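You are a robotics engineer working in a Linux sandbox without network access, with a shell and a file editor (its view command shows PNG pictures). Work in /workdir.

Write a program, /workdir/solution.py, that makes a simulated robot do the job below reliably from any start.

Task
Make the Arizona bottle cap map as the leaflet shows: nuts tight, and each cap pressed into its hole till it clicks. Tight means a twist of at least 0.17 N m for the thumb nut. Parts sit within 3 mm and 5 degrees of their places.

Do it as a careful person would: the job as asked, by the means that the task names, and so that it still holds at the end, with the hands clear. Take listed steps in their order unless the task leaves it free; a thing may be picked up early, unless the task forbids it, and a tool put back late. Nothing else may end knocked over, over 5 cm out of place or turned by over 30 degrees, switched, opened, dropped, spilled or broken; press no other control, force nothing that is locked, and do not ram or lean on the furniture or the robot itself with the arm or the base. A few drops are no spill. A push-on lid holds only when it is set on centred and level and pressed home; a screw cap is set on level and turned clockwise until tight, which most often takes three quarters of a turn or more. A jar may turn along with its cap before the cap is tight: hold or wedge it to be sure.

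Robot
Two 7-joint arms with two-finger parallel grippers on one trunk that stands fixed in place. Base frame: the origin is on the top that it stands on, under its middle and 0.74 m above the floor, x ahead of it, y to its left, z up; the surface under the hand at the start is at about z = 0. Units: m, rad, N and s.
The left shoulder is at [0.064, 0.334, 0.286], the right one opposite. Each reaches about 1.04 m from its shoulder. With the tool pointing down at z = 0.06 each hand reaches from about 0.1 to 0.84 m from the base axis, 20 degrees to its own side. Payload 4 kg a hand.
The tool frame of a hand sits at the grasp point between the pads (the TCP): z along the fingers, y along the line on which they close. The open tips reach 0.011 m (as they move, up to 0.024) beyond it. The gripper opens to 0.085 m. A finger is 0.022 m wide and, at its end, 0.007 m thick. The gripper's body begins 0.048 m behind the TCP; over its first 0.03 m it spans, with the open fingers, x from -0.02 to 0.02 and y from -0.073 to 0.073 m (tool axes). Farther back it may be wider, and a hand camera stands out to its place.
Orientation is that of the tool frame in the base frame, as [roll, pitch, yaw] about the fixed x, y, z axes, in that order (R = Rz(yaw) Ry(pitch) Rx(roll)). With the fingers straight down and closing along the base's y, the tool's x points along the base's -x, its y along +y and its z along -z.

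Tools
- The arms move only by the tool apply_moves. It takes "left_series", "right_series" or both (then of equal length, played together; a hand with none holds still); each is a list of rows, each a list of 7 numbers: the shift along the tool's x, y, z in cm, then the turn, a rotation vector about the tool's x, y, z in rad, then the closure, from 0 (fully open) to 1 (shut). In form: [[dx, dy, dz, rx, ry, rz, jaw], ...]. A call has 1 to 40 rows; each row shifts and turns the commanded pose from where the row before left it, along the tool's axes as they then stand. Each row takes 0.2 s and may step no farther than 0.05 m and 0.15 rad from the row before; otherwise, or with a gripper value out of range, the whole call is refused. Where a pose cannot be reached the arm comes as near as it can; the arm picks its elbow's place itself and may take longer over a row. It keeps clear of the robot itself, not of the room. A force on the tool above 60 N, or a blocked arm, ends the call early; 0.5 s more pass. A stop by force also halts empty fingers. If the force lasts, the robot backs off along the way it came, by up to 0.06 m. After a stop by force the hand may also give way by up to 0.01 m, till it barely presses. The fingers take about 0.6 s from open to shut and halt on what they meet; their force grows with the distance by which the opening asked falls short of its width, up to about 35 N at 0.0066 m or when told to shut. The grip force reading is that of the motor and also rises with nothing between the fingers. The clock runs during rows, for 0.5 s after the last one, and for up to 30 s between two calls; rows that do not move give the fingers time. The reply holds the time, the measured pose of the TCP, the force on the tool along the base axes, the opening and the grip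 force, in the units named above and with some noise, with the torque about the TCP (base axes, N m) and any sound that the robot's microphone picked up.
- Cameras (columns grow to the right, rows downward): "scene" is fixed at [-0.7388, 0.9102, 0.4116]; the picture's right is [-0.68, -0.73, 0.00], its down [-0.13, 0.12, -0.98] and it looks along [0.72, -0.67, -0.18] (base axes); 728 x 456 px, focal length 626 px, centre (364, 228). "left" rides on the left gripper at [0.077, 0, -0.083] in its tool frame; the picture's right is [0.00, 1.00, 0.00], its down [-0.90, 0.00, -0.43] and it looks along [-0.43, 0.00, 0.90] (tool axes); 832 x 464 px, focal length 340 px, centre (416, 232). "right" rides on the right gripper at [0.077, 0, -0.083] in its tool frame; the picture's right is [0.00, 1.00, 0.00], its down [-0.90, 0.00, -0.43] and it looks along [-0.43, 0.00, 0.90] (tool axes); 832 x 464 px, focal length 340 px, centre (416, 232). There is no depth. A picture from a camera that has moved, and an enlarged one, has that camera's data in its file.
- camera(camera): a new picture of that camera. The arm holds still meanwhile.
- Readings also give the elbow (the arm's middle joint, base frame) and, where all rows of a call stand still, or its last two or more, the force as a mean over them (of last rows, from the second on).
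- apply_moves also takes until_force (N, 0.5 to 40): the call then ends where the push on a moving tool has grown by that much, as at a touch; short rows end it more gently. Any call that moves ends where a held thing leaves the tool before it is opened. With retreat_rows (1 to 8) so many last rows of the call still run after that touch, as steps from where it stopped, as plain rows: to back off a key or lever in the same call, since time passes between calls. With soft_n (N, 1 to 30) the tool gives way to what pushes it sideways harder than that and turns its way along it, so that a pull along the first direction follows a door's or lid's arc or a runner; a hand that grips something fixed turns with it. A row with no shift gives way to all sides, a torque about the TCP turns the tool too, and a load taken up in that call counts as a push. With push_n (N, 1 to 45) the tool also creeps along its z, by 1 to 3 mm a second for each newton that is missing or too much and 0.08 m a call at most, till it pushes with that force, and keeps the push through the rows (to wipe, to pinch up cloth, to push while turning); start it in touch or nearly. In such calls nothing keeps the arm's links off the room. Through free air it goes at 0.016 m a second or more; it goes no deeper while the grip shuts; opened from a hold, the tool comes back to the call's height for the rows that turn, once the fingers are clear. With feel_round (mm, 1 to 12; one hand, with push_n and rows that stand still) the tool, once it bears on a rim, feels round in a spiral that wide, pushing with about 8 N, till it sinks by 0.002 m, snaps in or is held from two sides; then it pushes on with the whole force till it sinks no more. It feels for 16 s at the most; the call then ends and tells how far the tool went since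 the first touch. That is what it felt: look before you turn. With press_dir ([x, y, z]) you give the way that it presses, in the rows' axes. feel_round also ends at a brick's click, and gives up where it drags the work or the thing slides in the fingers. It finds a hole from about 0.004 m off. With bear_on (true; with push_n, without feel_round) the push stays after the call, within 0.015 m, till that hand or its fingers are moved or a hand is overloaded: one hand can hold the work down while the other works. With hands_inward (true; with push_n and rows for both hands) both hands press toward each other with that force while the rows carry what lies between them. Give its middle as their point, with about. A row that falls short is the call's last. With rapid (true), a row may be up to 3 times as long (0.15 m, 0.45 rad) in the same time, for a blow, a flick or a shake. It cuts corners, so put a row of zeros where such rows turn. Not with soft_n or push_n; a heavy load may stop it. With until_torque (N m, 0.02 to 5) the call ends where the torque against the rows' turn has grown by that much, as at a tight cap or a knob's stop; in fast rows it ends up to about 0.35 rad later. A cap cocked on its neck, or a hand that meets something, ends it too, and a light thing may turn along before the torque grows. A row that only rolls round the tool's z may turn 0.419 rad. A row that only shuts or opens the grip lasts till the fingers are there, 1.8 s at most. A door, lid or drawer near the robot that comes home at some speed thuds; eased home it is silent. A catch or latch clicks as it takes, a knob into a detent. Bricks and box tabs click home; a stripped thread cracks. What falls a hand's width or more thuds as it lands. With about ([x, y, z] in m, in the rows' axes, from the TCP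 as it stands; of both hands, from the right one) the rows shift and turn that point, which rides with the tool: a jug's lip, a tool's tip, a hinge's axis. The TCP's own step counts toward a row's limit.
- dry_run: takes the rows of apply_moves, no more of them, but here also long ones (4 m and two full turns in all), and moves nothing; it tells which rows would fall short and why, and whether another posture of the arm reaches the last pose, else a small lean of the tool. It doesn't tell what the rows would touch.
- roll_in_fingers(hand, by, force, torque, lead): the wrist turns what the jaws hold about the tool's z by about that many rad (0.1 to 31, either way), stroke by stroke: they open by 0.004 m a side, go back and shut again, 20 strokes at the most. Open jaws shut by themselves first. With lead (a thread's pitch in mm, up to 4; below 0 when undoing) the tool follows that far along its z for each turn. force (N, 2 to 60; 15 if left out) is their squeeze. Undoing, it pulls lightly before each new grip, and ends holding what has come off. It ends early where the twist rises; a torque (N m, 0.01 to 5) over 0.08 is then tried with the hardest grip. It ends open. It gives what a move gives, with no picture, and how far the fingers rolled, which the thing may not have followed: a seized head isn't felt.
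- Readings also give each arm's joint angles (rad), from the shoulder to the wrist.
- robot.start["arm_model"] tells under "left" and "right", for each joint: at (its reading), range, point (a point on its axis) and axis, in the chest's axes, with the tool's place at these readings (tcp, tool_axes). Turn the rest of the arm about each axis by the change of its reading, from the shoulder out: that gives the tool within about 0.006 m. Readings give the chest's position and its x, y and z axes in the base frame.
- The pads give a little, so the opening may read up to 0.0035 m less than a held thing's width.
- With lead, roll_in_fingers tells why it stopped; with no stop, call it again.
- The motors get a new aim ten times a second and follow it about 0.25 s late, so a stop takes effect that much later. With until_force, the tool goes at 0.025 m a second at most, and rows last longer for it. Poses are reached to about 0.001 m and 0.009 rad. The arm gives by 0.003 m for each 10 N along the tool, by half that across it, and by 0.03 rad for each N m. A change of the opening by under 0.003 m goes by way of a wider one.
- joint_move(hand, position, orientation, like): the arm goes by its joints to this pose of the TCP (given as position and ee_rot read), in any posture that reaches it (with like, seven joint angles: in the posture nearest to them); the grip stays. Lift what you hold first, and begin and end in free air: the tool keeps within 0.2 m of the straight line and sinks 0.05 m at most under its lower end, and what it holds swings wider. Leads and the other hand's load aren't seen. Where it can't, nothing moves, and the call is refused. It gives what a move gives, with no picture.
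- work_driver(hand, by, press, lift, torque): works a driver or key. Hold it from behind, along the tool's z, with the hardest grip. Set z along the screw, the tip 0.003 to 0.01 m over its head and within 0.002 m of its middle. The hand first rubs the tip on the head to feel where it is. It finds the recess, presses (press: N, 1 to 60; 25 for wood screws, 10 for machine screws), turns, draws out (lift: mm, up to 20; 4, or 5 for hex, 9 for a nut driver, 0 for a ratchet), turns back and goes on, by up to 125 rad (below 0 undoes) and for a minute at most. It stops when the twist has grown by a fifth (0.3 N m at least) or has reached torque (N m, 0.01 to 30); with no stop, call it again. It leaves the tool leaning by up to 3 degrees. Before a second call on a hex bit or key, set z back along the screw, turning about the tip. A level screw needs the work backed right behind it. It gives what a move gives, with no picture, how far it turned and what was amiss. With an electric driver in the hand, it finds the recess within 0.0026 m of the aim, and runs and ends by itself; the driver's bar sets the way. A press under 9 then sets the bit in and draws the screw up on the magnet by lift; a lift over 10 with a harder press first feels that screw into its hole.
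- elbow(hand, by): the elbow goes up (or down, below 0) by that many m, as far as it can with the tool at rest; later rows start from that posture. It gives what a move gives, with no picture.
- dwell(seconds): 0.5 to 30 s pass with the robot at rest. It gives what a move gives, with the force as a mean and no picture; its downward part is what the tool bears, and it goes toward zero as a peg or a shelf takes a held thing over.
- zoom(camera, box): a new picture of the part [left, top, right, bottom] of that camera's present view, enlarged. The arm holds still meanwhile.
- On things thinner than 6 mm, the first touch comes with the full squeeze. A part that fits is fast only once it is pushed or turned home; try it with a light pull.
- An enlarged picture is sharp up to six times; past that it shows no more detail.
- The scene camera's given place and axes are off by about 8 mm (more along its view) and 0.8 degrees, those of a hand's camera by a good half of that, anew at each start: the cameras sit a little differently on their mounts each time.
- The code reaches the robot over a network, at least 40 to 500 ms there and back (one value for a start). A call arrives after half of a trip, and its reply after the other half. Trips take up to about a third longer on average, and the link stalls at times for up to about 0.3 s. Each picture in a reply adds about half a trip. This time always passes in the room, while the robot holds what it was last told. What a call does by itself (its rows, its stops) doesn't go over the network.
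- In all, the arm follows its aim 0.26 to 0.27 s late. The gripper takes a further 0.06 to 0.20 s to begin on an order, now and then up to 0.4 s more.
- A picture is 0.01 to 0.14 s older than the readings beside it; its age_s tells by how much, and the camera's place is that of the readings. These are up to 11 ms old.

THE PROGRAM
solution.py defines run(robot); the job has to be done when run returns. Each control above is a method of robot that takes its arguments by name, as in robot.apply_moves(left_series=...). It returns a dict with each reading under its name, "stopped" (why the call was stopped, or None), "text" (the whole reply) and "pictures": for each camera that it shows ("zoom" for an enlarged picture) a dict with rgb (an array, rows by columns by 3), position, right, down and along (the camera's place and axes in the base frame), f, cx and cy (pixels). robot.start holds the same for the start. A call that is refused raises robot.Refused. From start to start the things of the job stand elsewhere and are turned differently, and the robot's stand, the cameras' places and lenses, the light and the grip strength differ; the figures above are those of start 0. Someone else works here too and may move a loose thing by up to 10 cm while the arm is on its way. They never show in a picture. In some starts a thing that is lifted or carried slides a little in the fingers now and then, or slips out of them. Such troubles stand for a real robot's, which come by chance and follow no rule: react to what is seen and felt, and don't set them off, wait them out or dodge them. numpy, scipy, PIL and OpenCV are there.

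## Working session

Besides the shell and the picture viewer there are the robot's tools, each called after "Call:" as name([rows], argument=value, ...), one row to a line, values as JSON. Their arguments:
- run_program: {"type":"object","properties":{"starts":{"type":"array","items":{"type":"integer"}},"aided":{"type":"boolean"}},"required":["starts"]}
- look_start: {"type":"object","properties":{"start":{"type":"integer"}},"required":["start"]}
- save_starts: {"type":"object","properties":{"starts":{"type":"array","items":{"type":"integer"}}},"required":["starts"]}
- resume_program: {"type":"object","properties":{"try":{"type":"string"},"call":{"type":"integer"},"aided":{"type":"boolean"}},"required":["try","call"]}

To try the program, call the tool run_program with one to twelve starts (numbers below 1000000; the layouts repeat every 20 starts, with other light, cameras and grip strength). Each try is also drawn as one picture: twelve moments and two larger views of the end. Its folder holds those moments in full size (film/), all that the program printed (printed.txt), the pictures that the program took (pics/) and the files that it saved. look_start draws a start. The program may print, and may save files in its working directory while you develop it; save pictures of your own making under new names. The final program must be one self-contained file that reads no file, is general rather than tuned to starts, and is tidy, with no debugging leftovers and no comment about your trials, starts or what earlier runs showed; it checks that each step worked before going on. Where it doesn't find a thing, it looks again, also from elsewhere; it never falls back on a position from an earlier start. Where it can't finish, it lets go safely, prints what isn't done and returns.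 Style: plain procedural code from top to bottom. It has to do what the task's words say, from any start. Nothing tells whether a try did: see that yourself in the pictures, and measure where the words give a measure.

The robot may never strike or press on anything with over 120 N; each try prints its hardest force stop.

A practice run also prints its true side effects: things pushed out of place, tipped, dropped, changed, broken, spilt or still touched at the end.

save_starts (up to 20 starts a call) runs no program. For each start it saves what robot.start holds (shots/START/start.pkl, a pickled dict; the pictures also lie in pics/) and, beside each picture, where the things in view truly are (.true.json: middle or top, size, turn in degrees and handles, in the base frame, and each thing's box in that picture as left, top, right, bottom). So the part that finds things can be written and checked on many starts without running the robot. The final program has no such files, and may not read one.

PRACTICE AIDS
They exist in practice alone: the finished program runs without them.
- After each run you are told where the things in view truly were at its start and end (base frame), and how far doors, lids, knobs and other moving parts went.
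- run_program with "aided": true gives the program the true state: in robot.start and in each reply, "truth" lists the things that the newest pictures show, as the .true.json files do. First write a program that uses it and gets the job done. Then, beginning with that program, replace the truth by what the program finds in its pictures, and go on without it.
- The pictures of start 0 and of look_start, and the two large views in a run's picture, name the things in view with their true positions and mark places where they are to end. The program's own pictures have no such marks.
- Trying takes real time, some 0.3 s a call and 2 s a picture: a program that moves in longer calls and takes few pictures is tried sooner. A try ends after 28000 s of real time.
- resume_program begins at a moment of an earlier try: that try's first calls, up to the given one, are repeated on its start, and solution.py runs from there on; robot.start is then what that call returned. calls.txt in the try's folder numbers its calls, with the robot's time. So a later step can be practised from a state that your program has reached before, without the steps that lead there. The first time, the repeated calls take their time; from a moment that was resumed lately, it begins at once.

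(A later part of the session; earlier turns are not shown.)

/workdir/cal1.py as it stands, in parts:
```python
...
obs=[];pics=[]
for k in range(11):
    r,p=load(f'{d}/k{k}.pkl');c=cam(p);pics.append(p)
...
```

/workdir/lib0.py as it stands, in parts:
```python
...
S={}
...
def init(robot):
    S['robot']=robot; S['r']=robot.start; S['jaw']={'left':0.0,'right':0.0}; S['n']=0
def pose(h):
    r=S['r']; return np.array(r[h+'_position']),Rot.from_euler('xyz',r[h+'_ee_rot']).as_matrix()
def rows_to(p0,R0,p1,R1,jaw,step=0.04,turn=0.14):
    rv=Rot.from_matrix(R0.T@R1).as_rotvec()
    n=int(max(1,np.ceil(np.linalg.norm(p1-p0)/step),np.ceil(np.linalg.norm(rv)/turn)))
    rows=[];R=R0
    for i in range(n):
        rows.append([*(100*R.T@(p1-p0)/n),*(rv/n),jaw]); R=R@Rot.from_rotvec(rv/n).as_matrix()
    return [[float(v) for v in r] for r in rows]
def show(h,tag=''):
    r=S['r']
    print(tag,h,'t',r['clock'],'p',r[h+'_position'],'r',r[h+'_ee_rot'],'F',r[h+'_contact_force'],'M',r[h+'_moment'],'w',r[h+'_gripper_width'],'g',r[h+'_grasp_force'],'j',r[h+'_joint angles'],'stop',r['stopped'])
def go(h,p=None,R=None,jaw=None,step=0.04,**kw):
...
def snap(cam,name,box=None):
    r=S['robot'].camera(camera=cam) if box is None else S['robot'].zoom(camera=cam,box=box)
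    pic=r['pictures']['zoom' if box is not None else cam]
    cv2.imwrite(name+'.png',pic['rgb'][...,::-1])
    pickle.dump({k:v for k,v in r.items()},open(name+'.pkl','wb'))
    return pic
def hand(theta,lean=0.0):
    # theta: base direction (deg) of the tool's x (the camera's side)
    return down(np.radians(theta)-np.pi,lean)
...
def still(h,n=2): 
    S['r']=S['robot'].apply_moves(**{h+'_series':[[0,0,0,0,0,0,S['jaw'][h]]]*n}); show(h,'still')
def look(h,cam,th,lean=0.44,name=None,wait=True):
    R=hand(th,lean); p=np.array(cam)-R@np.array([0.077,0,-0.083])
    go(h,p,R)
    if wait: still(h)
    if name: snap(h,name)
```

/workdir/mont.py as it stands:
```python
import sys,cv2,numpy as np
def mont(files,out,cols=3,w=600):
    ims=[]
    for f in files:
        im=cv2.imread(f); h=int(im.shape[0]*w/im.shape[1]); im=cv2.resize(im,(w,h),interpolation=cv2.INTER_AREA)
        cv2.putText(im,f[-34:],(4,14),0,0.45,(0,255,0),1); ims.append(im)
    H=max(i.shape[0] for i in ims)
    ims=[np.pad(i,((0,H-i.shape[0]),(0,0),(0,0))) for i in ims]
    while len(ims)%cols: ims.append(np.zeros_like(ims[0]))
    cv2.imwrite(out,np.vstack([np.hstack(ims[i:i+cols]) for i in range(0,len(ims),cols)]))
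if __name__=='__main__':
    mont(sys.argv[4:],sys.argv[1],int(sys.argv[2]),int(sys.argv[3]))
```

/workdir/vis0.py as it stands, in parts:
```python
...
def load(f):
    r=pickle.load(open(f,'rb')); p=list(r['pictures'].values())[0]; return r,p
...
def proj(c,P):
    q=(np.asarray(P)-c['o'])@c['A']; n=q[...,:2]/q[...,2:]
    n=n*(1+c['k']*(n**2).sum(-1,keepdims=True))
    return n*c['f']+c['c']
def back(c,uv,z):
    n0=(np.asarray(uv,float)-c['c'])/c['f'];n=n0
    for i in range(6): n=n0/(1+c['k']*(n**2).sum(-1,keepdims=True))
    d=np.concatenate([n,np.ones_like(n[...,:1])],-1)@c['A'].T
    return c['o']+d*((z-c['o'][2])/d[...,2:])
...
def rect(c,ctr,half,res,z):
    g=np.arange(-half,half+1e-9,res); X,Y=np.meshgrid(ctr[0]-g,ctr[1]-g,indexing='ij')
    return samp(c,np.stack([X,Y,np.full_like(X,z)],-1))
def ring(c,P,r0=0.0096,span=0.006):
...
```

```bash
cd /workdir; cat >> lib0.py <<'E'
def zoom_at(h,name,P,w=150):
    p,R=pose(h); o=p+R@np.array([0.077,0,-0.083]); A=R@np.array([[0,1,0],[-0.9027,0,-0.4303],[-0.4303,0,0.9027]]).T
    q=(np.array(P)-o)@A; u,v=q[:2]/q[2]*339.5+[416,232]; hh=w*464/832
    u=np.clip(u,w/2,832-w/2);v=np.clip(v,hh/2,464-hh/2)
    return snap(h,name,[float(u-w/2),float(v-hh/2),float(u+w/2),float(v+hh/2)])
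def rel(h,rows,**kw):
    S['jaw'][h]=rows[-1][6]
    S['r']=S['robot'].apply_moves(**{h+'_series':[[float(v) for v in r] for r in rows]},**kw); show(h,'rel'); extra(); return S['r']
def extra():
    for l in S['r']['text'].split('\n'):
        if not l.startswith(('left_','right_','chest','clock','left joints','right joints')): print('   >>',l)
E
cat > e3.py <<'E'
def run(robot):
    init(robot)
    go('right',[0.33,-0.5,0.33],hand(100))
    k=0
    for cam,th,lean in [([0.33,-0.15,0.36],200,0.44),([0.36,-0.15,0.26],260,0.44),([0.36,-0.12,0.26],320,0.2),([0.36,-0.1,0.20],380,0.0),([0.34,-0.12,0.20],290,0.0),([0.28,-0.15,0.18],200,0.0)]:
        look('left',cam,th,lean,name='k%d'%k);k+=1
    look('left',[0.325,0.113,0.36],200,name='p0')
    studs=[(0.43,0.04),(0.43,0.19),(0.23,0.08)]
    for i,s in enumerate(studs):
        look('left',[s[0]-0.09,s[1]+0.0,0.17],200,lean=0.0,name='s%da'%i); zoom_at('left','s%daz'%i,[*s,0.033])
        look('left',[s[0],s[1]-0.03,0.20],260,lean=0.2); zoom_at('left','s%dbz'%i,[*s,0.033])
    look('left',[0.329,0.378,0.40],200,name='c0')
    k=0
    for dx in (-0.085,0,0.085):
        for dy in (-0.05,0.05):
            zoom_at('left','cz%d'%k,[0.329+dx,0.378+dy,0.044],w=200);k+=1
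    look('left',[0.37,0.378,0.25],270,name='c1')
    # touch tests on the table
    go('left',[0.52,0.45,0.15],hand(270))
    for j in (0.0,0.4,0.6,0.7,0.8,1.0):
        go('left',[0.52,0.45,0.035],hand(270),jaw=j); still('left',4)
        rel('left',[[0,0,0.1,0,0,0,j]]*30,until_force=3); still('left',3)
    print(robot.dry_run(left_series=[[0,0,-10,0,0,0,0],[0,80,0,0,0,0,0],[0,0,0,0,0,5,0]]))
E
cat lib0.py e3.py > solution.py
```

```text
(no output)
```

Call:
run_program(starts=[5])

```text
start 5: the program ran to its end; ended at 114 s after 81 calls; force stops 0; side effects: none; picture: runs/005_start5/film.png
truly, at the start (base frame, m): map plaque middle [0.325, 0.113, 0.024], turned -91.0 degrees; plywood state cutout middle [0.329, 0.378, 0.041], turned -85.0 degrees; spacer middle [0.262, -0.401, 0.006], turned -81.0 degrees; spacer middle [0.313, -0.27, 0.016], turned 101.0 degrees; spacer middle [0.586, -0.182, 0.006], turned -130.0 degrees; thumb nut middle [0.253, -0.132, 0.018], turned 137.0 degrees; thumb nut middle [0.153, -0.101, 0.008], turned -142.0 degrees; thumb nut middle [0.522, -0.298, 0.008], turned 142.0 degrees; yellow bottle cap middle [0.429, -0.143, 0.021], turned 0.0 degrees; yellow bottle cap middle [0.365, -0.329, 0.021], turned 0.0 degrees; red bottle cap middle [0.429, -0.081, 0.021], turned 0.0 degrees; yellow bottle cap middle [0.429, -0.205, 0.021], turned 0.0 degrees; red bottle cap middle [0.301, -0.205, 0.021], turned 0.0 degrees; red bottle cap middle [0.365, -0.205, 0.021], turned 0.0 degrees; white bottle cap middle [0.301, -0.081, 0.021], turned 0.0 degrees; red bottle cap middle [0.365, -0.267, 0.021], turned 0.0 degrees
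truly, at the end (base frame, m): map plaque middle [0.325, 0.113, 0.024], turned -91.0 degrees; plywood state cutout middle [0.329, 0.378, 0.041], turned -85.0 degrees; spacer middle [0.262, -0.401, 0.006], turned -81.0 degrees; spacer middle [0.313, -0.27, 0.016], turned 101.0 degrees; spacer middle [0.586, -0.182, 0.006], turned -130.0 degrees; thumb nut middle [0.253, -0.132, 0.018], turned 137.0 degrees; thumb nut middle [0.153, -0.101, 0.008], turned -142.0 degrees; thumb nut middle [0.522, -0.298, 0.008], turned 142.0 degrees; yellow bottle cap middle [0.429, -0.143, 0.021], turned 0.0 degrees; yellow bottle cap middle [0.365, -0.329, 0.021], turned 0.0 degrees; red bottle cap middle [0.429, -0.081, 0.021], turned 0.0 degrees; yellow bottle cap middle [0.429, -0.205, 0.021], turned 0.0 degrees; red bottle cap middle [0.301, -0.205, 0.021], turned 0.0 degrees; red bottle cap middle [0.365, -0.205, 0.021], turned 0.0 degrees; white bottle cap middle [0.301, -0.081, 0.021], turned 0.0 degrees; red bottle cap middle [0.365, -0.267, 0.021], turned 0.0 degrees
, -0.004, -1.574] F [-0.3, 0.0, 0.1] M [0.01, -0.01, -0.02] w 0.0164 g 0.1 j [-0.117, 0.75, 0.218, 1.749, -0.241, 0.674, 2.044] stop None
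still left t 101.1 p [0.5192, 0.45, 0.0352] r [3.136, -0.004, -1.574] F [-0.1, 1.4, -0.4] M [0.0, -0.01, 0.01] w 0.0164 g 0.1 j [-0.117, 0.75, 0.218, 1.749, -0.241, 0.674, 2.044] stop None
rel left t 104.4 p [0.52, 0.4501, 0.0243] r [3.136, -0.004, -1.574] F [-0.3, 0.2, 0.4] M [0.04, 0.02, 0.0] w 0.0164 g 0.1 j [-0.124, 0.773, 0.209, 1.751, -0.244, 0.649, 2.046] stop stopped in row 13 (left hand): the force on the tool changed by as much as was asked; the commanded pose now lies on the row's line, as far along as the tool got
   >> stopped in row 13 (left hand): the force on the tool changed by as much as was asked; the commanded pose now lies on the row's line, as far along as the tool got
still left t 105.7 p [0.5201, 0.4502, 0.0243] r [3.136, -0.004, -1.574] F [-0.6, -0.2, -0.1] M [-0.03, 0.0, 0.02] w 0.0164 g 0.2 j [-0.124, 0.773, 0.209, 1.751, -0.244, 0.649, 2.046] stop None
go [0.52  0.45  0.035] left t 107.1 p [0.5192, 0.4506, 0.0351] r [3.14, 0.009, -1.575] F [0.3, -0.2, 0.1] M [0.0, -0.01, 0.0] w 0.0 g 16.8 j [-0.11, 0.749, 0.222, 1.758, -0.23, 0.66, 2.032] stop None
still left t 108.6 p [0.5192, 0.4506, 0.035] r [3.14, 0.009, -1.575] F [-0.2, -0.5, -0.9] M [-0.01, 0.0, -0.01] w 0.0 g 16.1 j [-0.11, 0.749, 0.222, 1.758, -0.232, 0.66, 2.032] stop None
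rel left t 112.1 p [0.5197, 0.4499, 0.024] r [3.14, 0.009, -1.575] F [0.0, -0.8, 1.7] M [-0.02, 0.03, 0.02] w 0.0 g 17.3 j [-0.115, 0.77, 0.211, 1.759, -0.234, 0.635, 2.032] stop stopped in row 14 (left hand): the force on the tool changed by as much as was asked; the commanded pose now lies on the row's line, as far along as the tool got
   >> stopped in row 14 (left hand): the force on the tool changed by as much as was asked; the commanded pose now lies on the row's line, as far along as the tool got
still left t 113.4 p [0.5198, 0.4499, 0.024] r [3.14, 0.009, -1.575] F [-1.5, 0.2, 0.6] M [0.02, -0.01, -0.01] w 0.0 g 16.7 j [-0.115, 0.77, 0.211, 1.759, -0.234, 0.635, 2.032] stop None
{'stopped': None, 'text': 'left hand would fall short: row 2, 3 (row 2: joint 4 at its end (1 is at the shoulder); short by 0.479 m and 0.0 rad; another posture of the arm reaches the last pose)', 'left hand would fall short': 'row 2, 3 (row 2: joint 4 at its end (1 is at the shoulder); short by 0.479 m and 0.0 rad; another posture of the arm reaches the last pose)', 'pictures': {}}
```

```bash
cd /workdir; d=runs/005_start5; grep -A2 '^rel' $d/printed.txt | grep still | cut -c1-150; sed -i 's/range(11)/range(int(sys.argv[2]))/g' cal1.py; python3 cal1.py $d 6 | head -4;  python3 mont.py v/a.png 3 600 $d/{s0az,s0bz,s1az,s1bz,s2az,s2bz,p0,c0,c1}.png
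```

```text
still left t 74.2 p [0.5193, 0.4508, 0.0108] r [3.142, -0.002, -1.567] F [-0.6, -0.1, 0.5] M [-0.03, 0.08, -0.01] w 0.0852 g 0.2 j [-0.113, 0.798, 0.2
still left t 82.5 p [0.5203, 0.4494, 0.0208] r [-3.138, 0.001, -1.574] F [-0.8, -0.9, 0.8] M [0.01, 0.02, 0.02] w 0.0514 g 0.1 j [-0.112, 0.777, 0.223
still left t 90.4 p [0.5199, 0.4498, 0.0232] r [-3.138, 0.0, -1.574] F [0.0, 0.1, -0.4] M [-0.03, 0.0, -0.04] w 0.0343 g 0.3 j [-0.115, 0.771, 0.218, 
still left t 98.2 p [0.5198, 0.45, 0.0239] r [-3.138, 0.0, -1.566] F [-0.1, 0.0, 0.5] M [0.0, 0.01, 0.05] w 0.0257 g 0.0 j [-0.119, 0.77, 0.216, 1.763
still left t 105.7 p [0.5201, 0.4502, 0.0243] r [3.136, -0.004, -1.574] F [-0.6, -0.2, -0.1] M [-0.03, 0.0, 0.02] w 0.0164 g 0.2 j [-0.124, 0.773, 0.2
still left t 113.4 p [0.5198, 0.4499, 0.024] r [3.14, 0.009, -1.575] F [-1.5, 0.2, 0.6] M [0.02, -0.01, -0.01] w 0.0 g 16.7 j [-0.115, 0.77, 0.211, 1.
33 0.009121614503478351
[ 0.001  -0.0036 -0.0049  0.0127 -0.0038  0.0053] rms 0.08622597206200228
mean err [-0.13 -0.72  0.6 ] sd [3.14 1.11 2.5 ]
[[-0.02, -0.04], [-0.0, -0.02], [0.08, 0.13], [-0.03, -0.1], [-0.02, -0.07], [-0.01, 0.04]]
```

View /workdir/v/a.png

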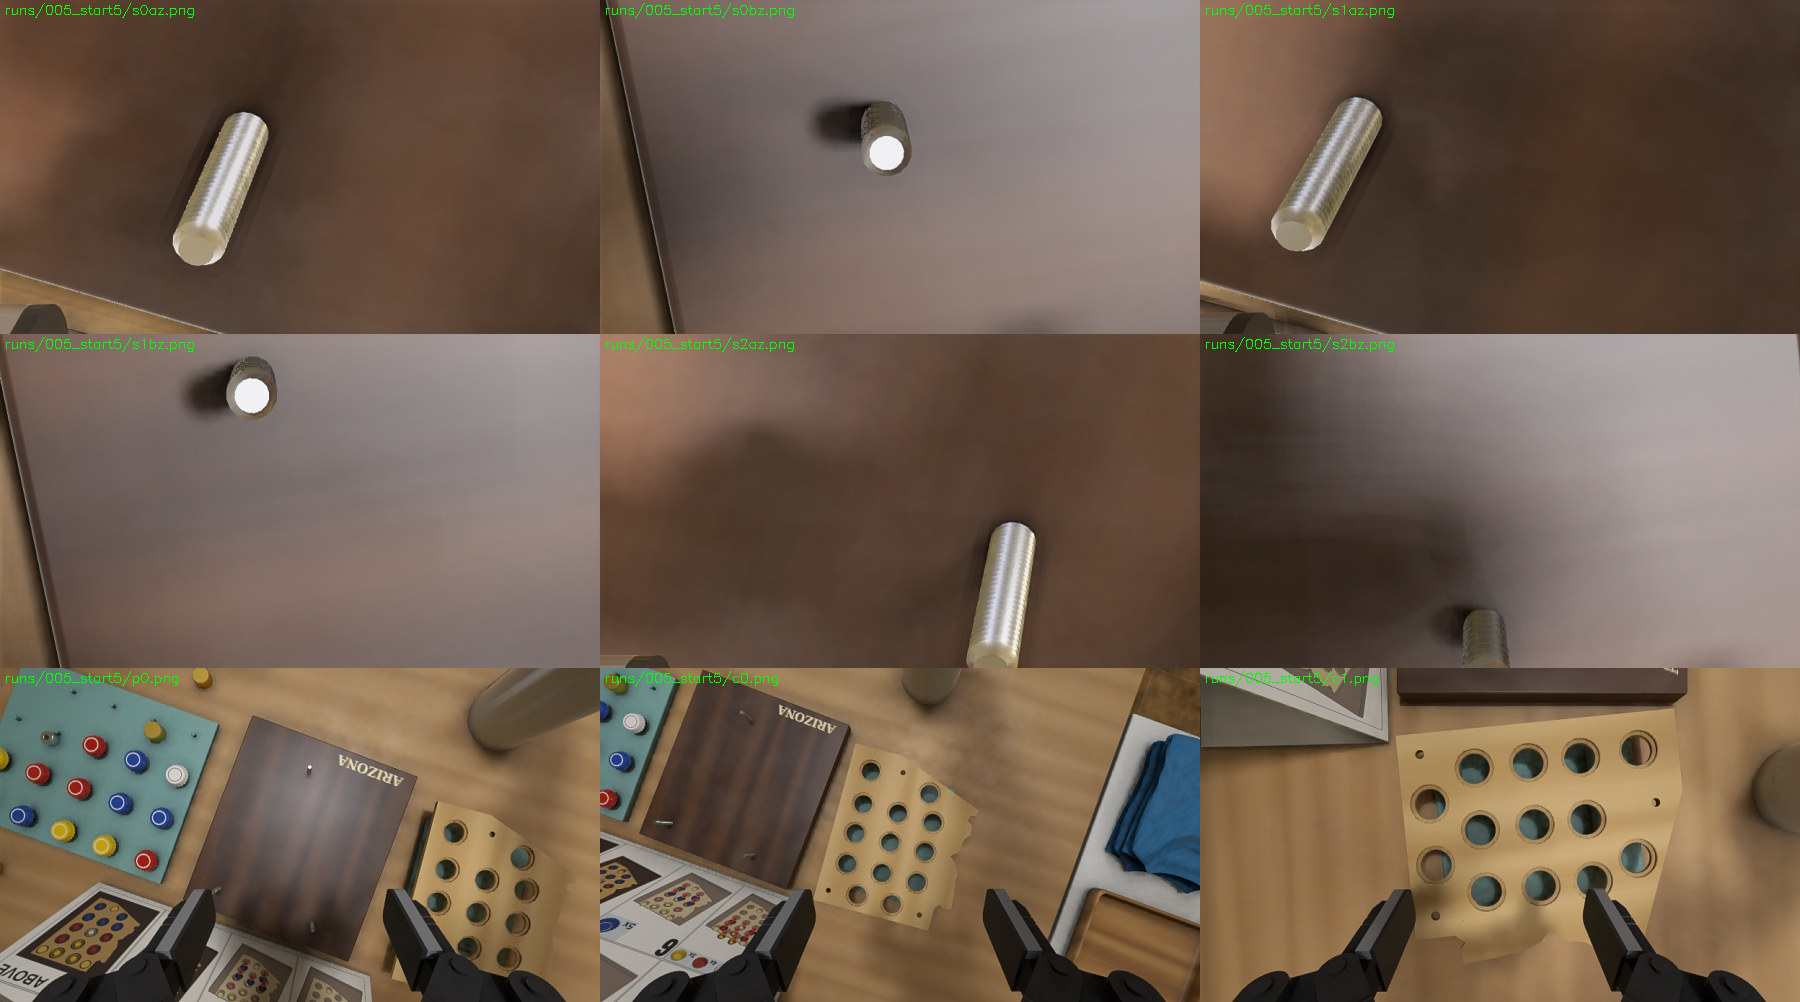

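```bash
cd /workdir
cat > cal2.py <<'E'
from vis0 import *
def calib(d,n,caps):
    pics=[load(f'{d}/k{k}.pkl')[1] for k in range(n)]
    x=np.zeros(10)
    for span in (0.016,0.004):
        obs=[]
        for k,p in enumerate(pics):
            c=cam(p,x)
            for i,P in enumerate(caps):
                uv=proj(c,P)
                if not(30<uv[0]<800 and 30<uv[1]<(290 if abs(uv[0]-416)>60 else 440)):continue
                q,rad,sc,sd=ring(c,np.array(P),r0=0.0095,span=span)
                if sc>0.4 and sd<0.0003: obs.append((k,i,proj(c,q),rad))
        def res(v):
            P=np.array(caps)+v[6:9]
            cs=[cam(p,np.r_[v[:6],0,0,0,0]) for p in pics]
            return np.concatenate([proj(cs[k],P[i])-uv for k,i,uv,_ in obs])
        s=least_squares(res,np.zeros(9),loss='soft_l1',f_scale=0.3,x_scale=0.001)
        x[:6]=s.x[:6];print(len(obs),s.x.round(4),np.sqrt(np.mean(s.fun**2)),np.median([o[3] for o in obs]))
    return x
if __name__=='__main__':
    caps=[(0.429-0.064*i,-0.081-0.062*j,0.024) for i in range(3) for j in range(5) if not(i==2 and j>2)]
    calib('runs/004_start5',11,caps)
    d='runs/005_start5'
    x=calib(d,6,caps); np.save('x5L.npy',x)
    res=0.0002;half=0.15;ctr=(0.329,0.378)
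    acc=0;W=0
    for k in range(6):
        c=cam(load(f'{d}/cz{k}.pkl')[1],x); im=rect(c,ctr,half,res,0.044); m=(im.sum(-1)>0).astype(np.float32); m=cv2.erode(m,np.ones((7,7)))[...,None]
        acc=acc+im*m;W=W+m
    im=acc/np.maximum(W,1e-6); cv2.imwrite('v/cut.png',im[...,::-1])
    c=cam(load(f'{d}/p0.pkl')[1],x); cv2.imwrite('v/pl.png',rect(c,(0.325,0.113),0.16,0.0004,0.020)[...,::-1])
E
python3 cal2.py
```

```text
98 [ 0.0054 -0.0002  0.006   0.0056  0.0015 -0.0001  0.0004  0.      0.0005] 0.16160269459002352 0.00944210350461598
95 [ 0.0055 -0.0001  0.0059  0.0058  0.0014 -0.0001  0.0004  0.      0.0006] 0.16058332368767284 0.009215776206962279
41 [ 0.0011 -0.0031 -0.0051  0.0135 -0.0036  0.0019  0.0003  0.0003  0.0014] 0.1522784712753941 0.009107282320945022
46 [ 0.001  -0.0031 -0.0051  0.0134 -0.0032  0.0019  0.0003  0.0002  0.0014] 0.15817712684366428 0.009250273751099753[ WARN:0@2.884] global loadsave.cpp:1063 imwrite_ Unsupported depth image for selected encoder is fallbacked to CV_8U.
```

View /workdir/v/cut.png

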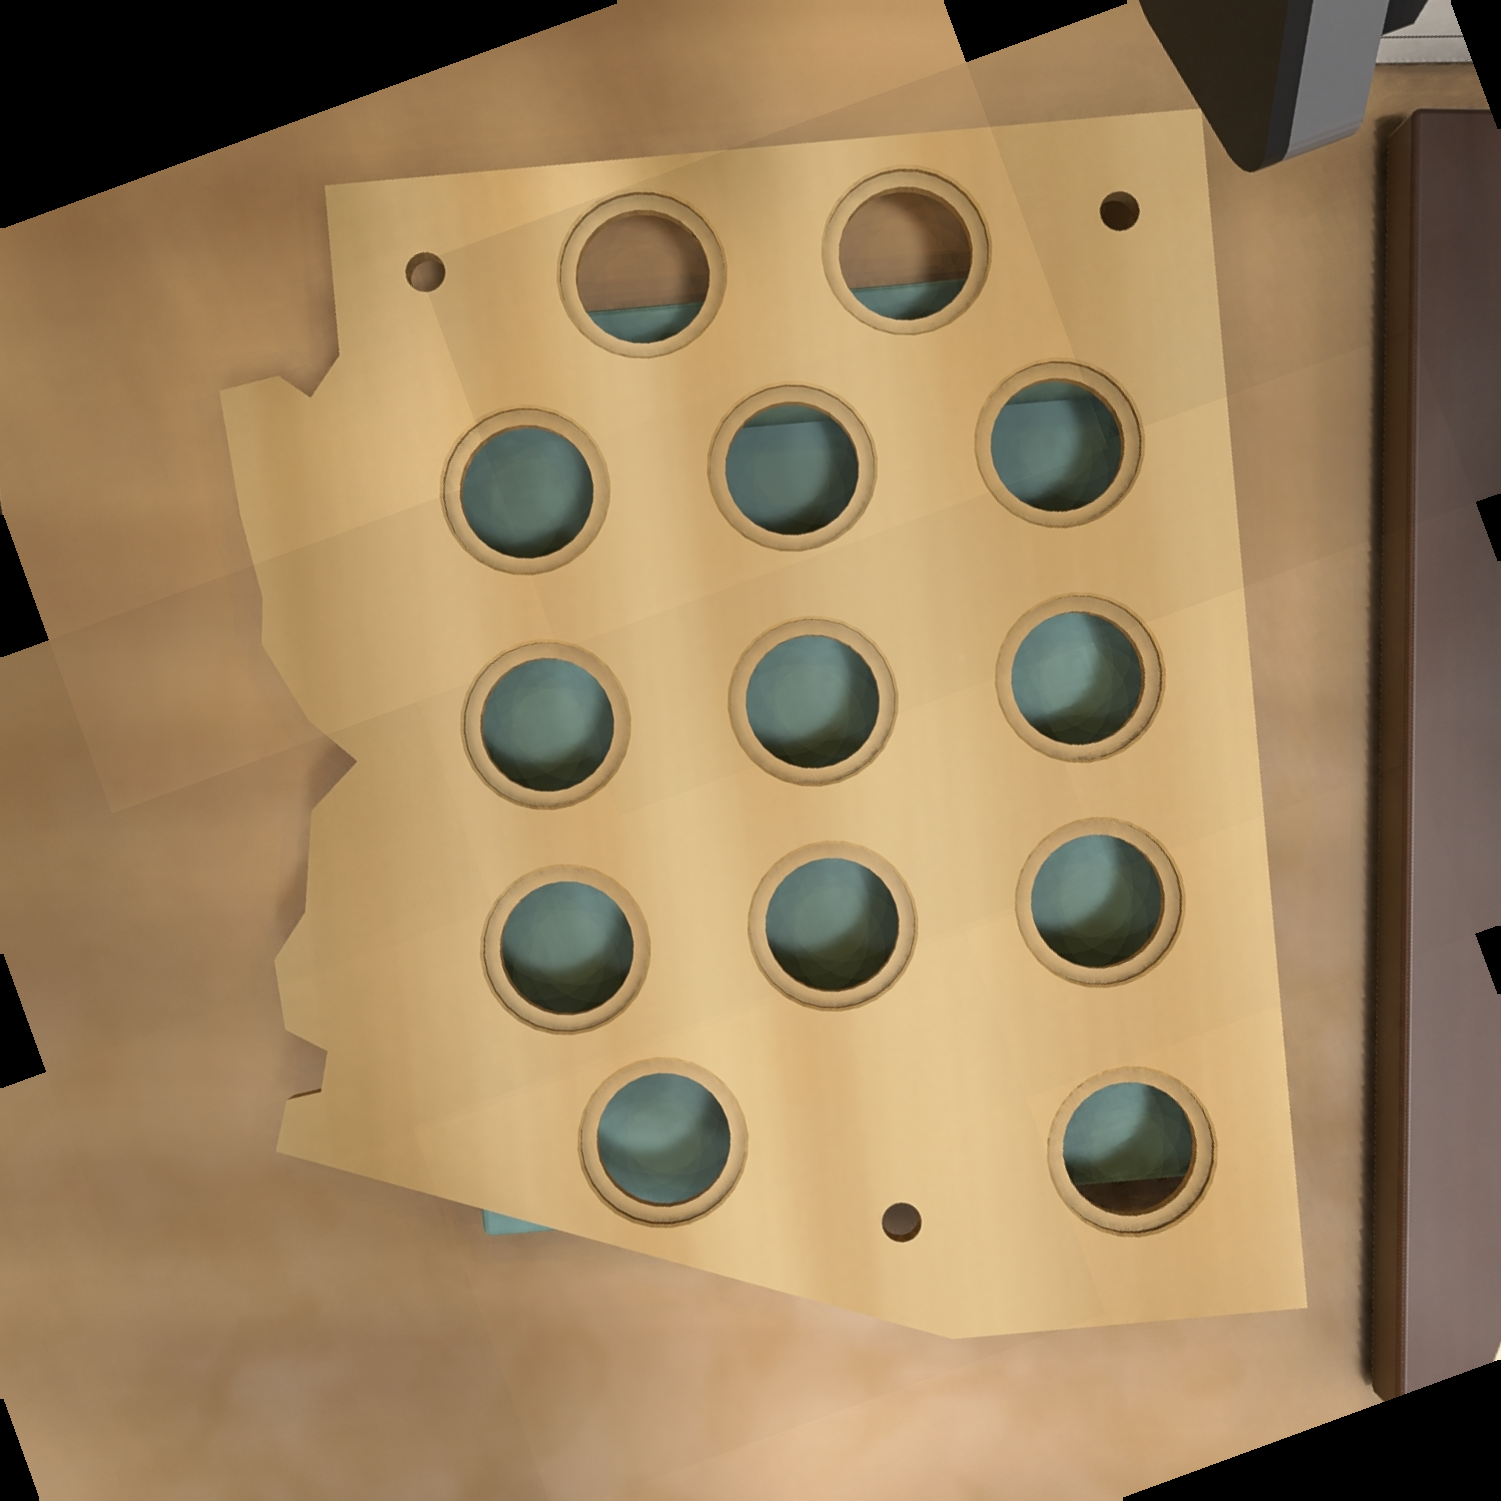

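```bash
cd /workdir; cat > m1.py <<'E'
from vis0 import *
im=cv2.imread('v/cut.png').astype(np.float32); g=cv2.GaussianBlur(im,(0,0),1.0)
G=np.sqrt((cv2.Sobel(g,-1,1,0)**2+cv2.Sobel(g,-1,0,1)**2).sum(-1)); G=np.minimum(G,40)
H=[(642,275),(906,251),(525,490),(792,467),(1058,443),(546,725),(813,701),(1080,677),(565,949),(832,925),(1100,901),(663,1142),(1132,1151)]
Sd=[(425,272),(1119,211),(901,1222)]
a=np.linspace(0,2*np.pi,180,endpoint=False)
from scipy.optimize import minimize
def fit(c,r):
    f=lambda v:-map_coordinates(G,[v[1]+v[2]*np.sin(a),v[0]+v[2]*np.cos(a)],order=1).mean()
    return minimize(f,[*c,r],method='Nelder-Mead',options=dict(initial_simplex=np.array([*c,r])+np.r_[np.zeros((1,3)),np.eye(3)])).x
h=np.array([fit(c,84.5) for c in H]); s=np.array([fit(c,20) for c in Sd]); hi=np.array([fit(c,67) for c in H])
print(h[:,2]*0.2,s[:,2]*0.2,hi[:,2]*.2)
poly=np.array([(325,185),(1201,108),(1307,1307),(953,1338),(276,1151),(286,1101),(321,1090),(327,1051),(285,1029),(274,961),(305,912),(311,811),(356,761),(309,721),(261,641),(262,600),(240,510),(220,390),(279,376),(311,396),(339,355)],float)
e=poly[1]-poly[0];e/=np.linalg.norm(e);n=np.array([e[1],-e[0]])
T=np.array([e,n]).T*0.2
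P=poly@T; o=(P.max(0)+P.min(0))/2; print(P.max(0)-P.min(0))
print((P-o).round(1).tolist()); print((h[:,:2]@T-o).round(2).tolist()); print((s[:,:2]@T-o).round(2).tolist())
m=cv2.moments((P-o).astype(np.float32)); A=m['m00'];c=np.array([m['m10'],m['m01']])
for q in h[:,:2]@T-o: A-=np.pi*14.7**2;c-=np.pi*14.7**2*q
print('com',c/A,'mass',A*6e-9*600)
E
python3 m1.py; python3 - <<'E'
import cv2,numpy as np
a=cv2.imread('shots/14/pics/000_scene.png')[300:456,170:520];b=cv2.imread('shots/1/pics/000_scene.png')[300:456,170:520]
p=cv2.imread('v/pl.png')
cv2.imwrite('v/a.png',np.hstack([cv2.resize(np.vstack([a,b]),(899,801),interpolation=cv2.INTER_CUBIC),p]))
E
```

```text
[16.75555556 16.9        16.9        16.9        16.89583333 16.93611111
 16.99259259 16.99259259 17.1        16.9        17.12222222 17.09485597
 17.0539882 ] [4. 4. 4.] [13.4        13.26666667 13.2        13.4        13.26666667 13.4
 13.4        13.30123457 13.26666667 13.4        13.28888889 13.48888889
 13.95705307]
[202.67606973 240.73525979]
[[-74.7, 120.4], [101.2, 120.4], [101.3, -120.4], [30.3, -120.3], [-101.3, -71.2], [-98.5, -61.4], [-91.3, -59.9], [-89.4, -52.2], [-97.4, -47.1], [-98.4, -33.3], [-91.4, -24.1], [-88.4, -4.1], [-78.6, 5.1], [-87.2, 13.9], [-95.4, 30.6], [-94.5, 38.8], [-97.3, 57.1], [-99.2, 81.4], [-87.2, 83.1], [-81.1, 78.6], [-74.8, 86.3]]
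[[-13.08, 96.87], [39.94, 97.04], [-40.17, 55.9], [13.44, 56.01], [66.87, 56.0], [-40.03, 8.93], [13.47, 9.02], [67.09, 9.12], [-40.22, -36.05], [13.39, -35.94], [67.05, -36.06], [-24.16, -76.15], [69.19, -86.3]]
[[-56.26, 101.28], [83.08, 101.28], [21.94, -96.32]]
com [7.50849085 4.35662316] mass 0.12415410867753196
```

View /workdir/v/a.png

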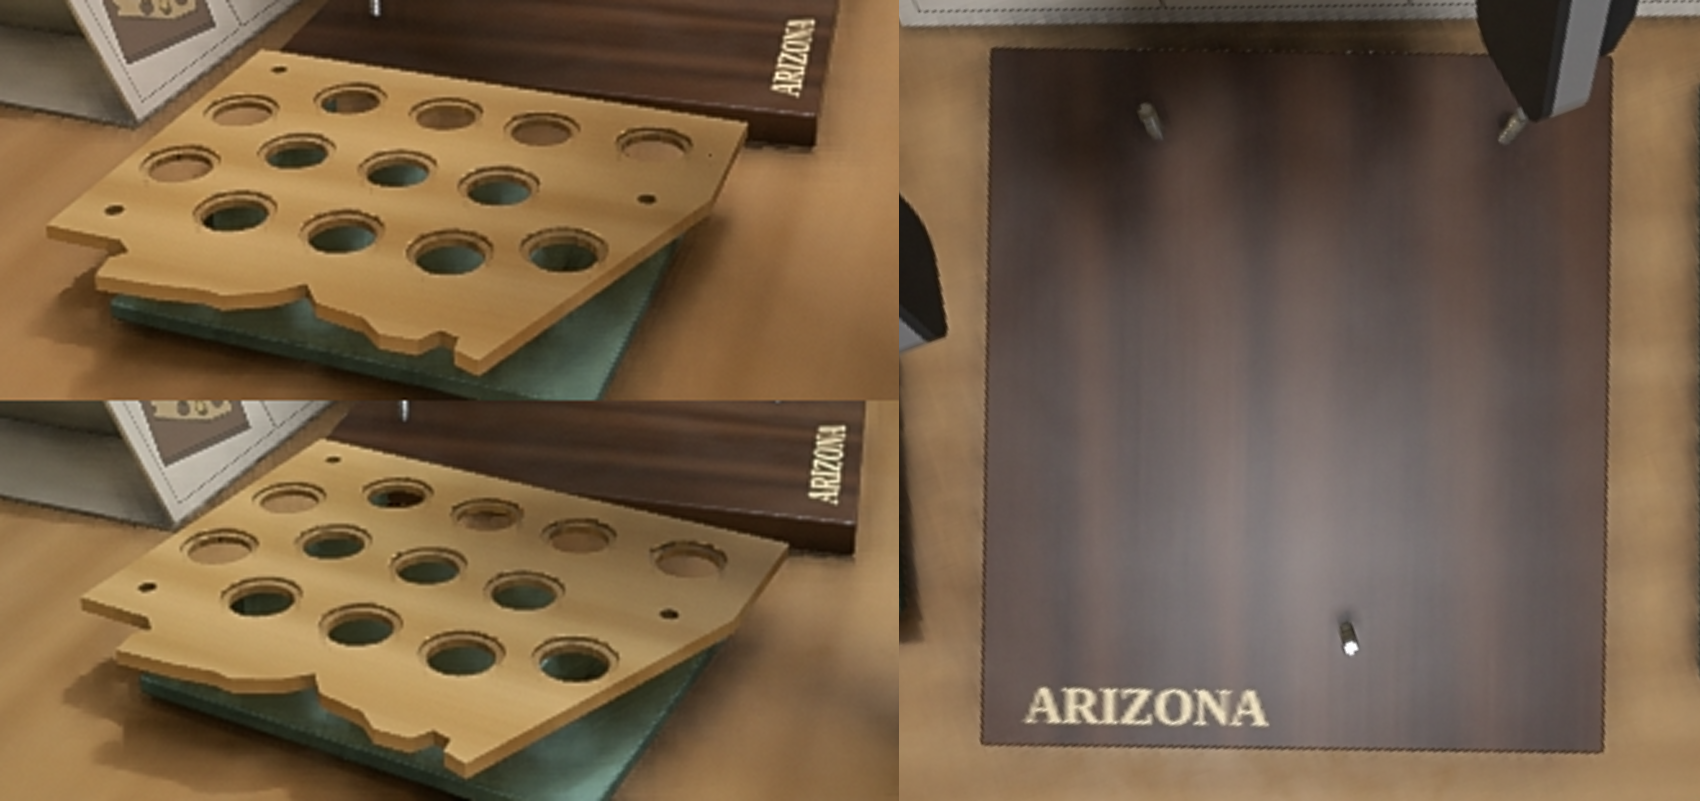

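```bash
cd /workdir; cat > m2.py <<'E'
from vis0 import *
x=np.load('x5L.npy');d='runs/005_start5'
def tri(l):
    A=0;b=0
    for n,uv in l:
        c=cam(load(f'{d}/{n}.pkl')[1],x); r=back(c,np.array(uv)*832/600,0)-c['o'];r/=np.linalg.norm(r);M=np.eye(3)-np.outer(r,r);A=A+M;b=b+M@c['o']
        print('   ',back(c,np.array(uv)*832/600,0.047).round(4))
    return np.linalg.lstsq(A,b,rcond=None)[0]
print(tri([('s0az',(196.5,249.5)),('s0bz',(286.5,153.5))]))
print(tri([('s1az',(94,236)),('s1bz',(252,62))]))
print(tri([('s2az',(391,335))]))
print(back(cam(load(f'{d}/s0az.pkl')[1],x),np.array([247,130])*832/600,0.018))
E
python3 m2.py
```

```text
    [0.4309 0.0303 0.047 ]
    [0.4301 0.0305 0.047 ]
[0.43010904 0.03033059 0.04799988]
    [0.4327 0.1691 0.047 ]
    [0.432  0.1695 0.047 ]
[0.4319445  0.16933879 0.04803951]
    [0.2349 0.0941 0.047 ]
[0.16362333 0.0831658  0.13806072]
[0.43203775 0.03023499 0.018     ]
```

```bash
cd /workdir; cat >> lib0.py <<'E'
def fine(h,p,R,n=4,tol=0.0002,**kw):
    p=np.array(p,float)
    for i in range(n):
        p0,R0=pose(h); e=p-p0; a=Rot.from_matrix(R0.T@R).as_rotvec()
        print('   err mm',(e*1000).round(1),'mrad',(a*1000).round(0))
        if i and np.abs(e).max()<tol+1e-6 and np.linalg.norm(a)<0.003: break
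        rows=rows_to(p0,R0,p,R,S['jaw'][h])
        S['r']=S['robot'].apply_moves(**{h+'_series':rows},**kw)
    show(h,'fine')
def jaw(h,w,n=2):
    j=float(np.clip(1-w/0.085,0,1)); return rel(h,[[0,0,0,0,0,0,j]]*n)
def push(h,d,F,step=0.001,**kw):
    p0,R0=pose(h); n=int(np.ceil(abs(d)/step)); v=100*R0.T@np.array([0,0,-d])/n
    return rel(h,[[*v,0,0,0,S['jaw'][h]]]*n,until_force=F,**kw)
def truth(name):
    for t in S['robot'].camera(camera='scene')['truth']:
        if name in t['name']: print('   T',t['name'],t['centre'],t['yaw'],t['tilt'])
E
cat > e4.py <<'E'
def run(robot):
    init(robot)
    h='right'
    go('left',[0.36,0.42,0.30],hand(230))
    studs=[(0.4305,0.0303),(0.4323,0.1693),(0.2345,0.0938)]
    for k,(sp,th,lean,z0) in enumerate([((0.586,-0.182),90,0.0,0.0),((0.313,-0.27),130,0.0,0.010),((0.262,-0.401),160,0.35,0.0)]):
        R=hand(th,lean); ax=R[:,2]
        grip=np.array([*sp,z0+0.003+0.011*np.sin(lean)+0.003])-ax*0.021
        go(h,[*grip[:2],0.15],R,jaw=0.6)
        fine(h,grip+[0,0,0.03],R); snap(h,'sp%d_pre'%k)
        fine(h,grip,R)
        jaw(h,0.0); g,_=pose(h); off=np.array([*sp,z0])-g
        go(h,g+[0,0,0.10]); snap(h,'sp%d_held'%k); zoom_at(h,'sp%d_heldz'%k,pose(h)[0]+off+[0,0,0.01],w=140)
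        R2=hand(160 if lean==0 else 100,lean); off=R2@R.T@off
        top=np.array([*studs[k],0.047])
        go(h,top-off+[0,0,0.06],R2)
        fine(h,top-off+[0,0,0.006],R2); zoom_at(h,'sp%d_over'%k,top,w=140)
        push(h,0.036,4,step=0.002); print('bottom z',(pose(h)[0]+off).round(4))
        jaw(h,0.035)
        go(h,pose(h)[0]+[0,0,0.10]); snap(h,'sp%d_done'%k)
    go(h,[0.35,-0.3,0.25],hand(120))
    truth('spacer')
E
cat lib0.py e4.py > solution.py
```

```text
(no output)
```

Call:
run_program(starts=[5], aided=true)

```text
start 5: the program ran to its end; ended at 92 s after 75 calls; force stops 2, the hardest at 70 N; side effects: none; picture: runs/006_start5/film.png
truly, at the start (base frame, m): map plaque middle [0.325, 0.113, 0.024], turned -91.0 degrees; plywood state cutout middle [0.329, 0.378, 0.041], turned -85.0 degrees; spacer middle [0.262, -0.401, 0.006], turned -81.0 degrees; spacer middle [0.313, -0.27, 0.016], turned 101.0 degrees; spacer middle [0.586, -0.182, 0.006], turned -130.0 degrees; thumb nut middle [0.253, -0.132, 0.018], turned 137.0 degrees; thumb nut middle [0.153, -0.101, 0.008], turned -142.0 degrees; thumb nut middle [0.522, -0.298, 0.008], turned 142.0 degrees; yellow bottle cap middle [0.429, -0.143, 0.021], turned 0.0 degrees; yellow bottle cap middle [0.365, -0.329, 0.021], turned 0.0 degrees; red bottle cap middle [0.429, -0.081, 0.021], turned 0.0 degrees; yellow bottle cap middle [0.429, -0.205, 0.021], turned 0.0 degrees; red bottle cap middle [0.301, -0.205, 0.021], turned 0.0 degrees; red bottle cap middle [0.365, -0.205, 0.021], turned 0.0 degrees; white bottle cap middle [0.301, -0.081, 0.021], turned 0.0 degrees; red bottle cap middle [0.365, -0.267, 0.021], turned 0.0 degrees
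truly, at the end (base frame, m): map plaque middle [0.322, 0.114, 0.024], turned -91.0 degrees; plywood state cutout middle [0.329, 0.378, 0.041], turned -85.0 degrees; spacer middle [0.262, -0.401, 0.006], turned -81.0 degrees; spacer middle [0.474, 0.17, 0.012], turned 20.0 degrees; spacer middle [0.586, -0.182, 0.006], turned -130.0 degrees; thumb nut middle [0.254, -0.13, 0.018], turned 137.0 degrees; thumb nut middle [0.153, -0.101, 0.008], turned -142.0 degrees; thumb nut middle [0.522, -0.298, 0.008], turned 142.0 degrees; yellow bottle cap middle [0.43, -0.141, 0.021], turned 0.0 degrees; yellow bottle cap middle [0.366, -0.327, 0.021], turned 0.0 degrees; red bottle cap middle [0.43, -0.079, 0.021], turned 0.0 degrees; yellow bottle cap middle [0.43, -0.203, 0.021], turned 0.0 degrees; red bottle cap middle [0.302, -0.203, 0.021], turned 0.0 degrees; red bottle cap middle [0.366, -0.203, 0.021], turned 0.0 degrees; white bottle cap middle [0.302, -0.079, 0.021], turned 0.0 degrees; red bottle cap middle [0.366, -0.265, 0.021], turned 0.0 degrees
01] w 0.034 g 0.1 j [-0.747, 0.557, -0.955, 2.215, 0.496, 0.899, 2.307] stop stopped in row 2 (right hand): the arm was blocked (upper arm on something outside); the commanded pose is now the measured one
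rel right t 72.1 p [0.2961, -0.3367, 0.1111] r [-3.096, -0.238, 2.859] F [-0.8, -0.3, 0.5] M [-0.01, 0.03, 0.0] w 0.0001 g 17.0 j [-0.747, 0.557, -0.956, 2.215, 0.496, 0.899, 2.307] stop None
   >> the right upper arm leant on something, up to 5 N
   >> hardest press of base, trunk or arm so far: 53 N
   >> stops so far: 11, the hardest at 70 N
go [ 0.2961 -0.3367  0.2111] right t 73.4 p [0.2967, -0.3377, 0.2107] r [-3.096, -0.236, 2.859] F [-0.1, 0.4, 0.0] M [-0.02, -0.04, 0.04] w 0.0001 g 16.4 j [-0.983, 0.346, -1.171, 2.054, 0.267, 1.199, 2.532] stop None
go [0.3072 0.0964 0.2181] right t 77.0 p [0.3065, 0.0967, 0.2205] r [-3.136, -0.354, 1.745] F [0.2, 0.2, -0.5] M [-0.01, 0.01, -0.02] w 0.0001 g 16.4 j [0.377, 0.468, -0.712, 1.747, 0.08, 0.768, 0.7] stop None
   err mm [  0.7  -0.3 -56.4] mrad [-5. -4. -0.]
   err mm [ 0.4 -0.1  0.5] mrad [6. 1. 3.]
   err mm [ 0.  -0.2 -0.2] mrad [-2.  3.  1.]
   err mm [-0.2  0.5  0.7] mrad [-5. -6. -2.]
fine right t 81.0 p [0.3077, 0.0965, 0.1648] r [3.134, -0.351, 1.749] F [-0.8, -0.8, 0.5] M [-0.03, 0.01, 0.0] w 0.0001 g 16.5 j [0.428, 0.541, -0.654, 1.836, 0.141, 0.602, 0.674] stop None
rel right t 85.6 p [0.3081, 0.0961, 0.128] r [3.135, -0.349, 1.747] F [-1.5, -0.3, 0.5] M [0.0, 0.0, 0.04] w 0.0001 g 16.9 j [0.459, 0.602, -0.611, 1.881, 0.178, 0.499, 0.661] stop None
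   >> hardest press of base, trunk or arm so far: 53 N
   >> stops so far: 11, the hardest at 70 N
bottom z [0.2354 0.0935 0.0169]
rel right t 87.1 p [0.3081, 0.0961, 0.1278] r [3.135, -0.349, 1.747] F [0.4, 0.5, -0.5] M [0.01, -0.02, 0.03] w 0.0349 g 0.1 j [0.459, 0.602, -0.611, 1.881, 0.178, 0.499, 0.661] stop None
   >> hardest press of base, trunk or arm so far: 53 N
   >> stops so far: 11, the hardest at 70 N
go [0.3081 0.0961 0.2278] right t 88.4 p [0.307, 0.0956, 0.2277] r [3.136, -0.349, 1.745] F [0.1, -0.8, 0.2] M [0.01, -0.03, 0.01] w 0.0349 g 0.0 j [0.377, 0.45, -0.714, 1.74, 0.084, 0.784, 0.691] stop None
go [ 0.35 -0.3   0.25] right t 91.3 p [0.3496, -0.3001, 0.25] r [3.142, -0.011, 2.093] F [-0.4, 0.5, 0.2] M [-0.02, -0.01, 0.0] w 0.0349 g 0.1 j [-0.52, 0.063, -0.635, 2.005, 0.031, 1.089, 1.963] stop None
   T spacer [0.262, -0.401, 0.006] -81.0 0
   T spacer [0.474, 0.17, 0.012] 20.0 147
   T spacer [0.586, -0.182, 0.006] -130.0 0
```

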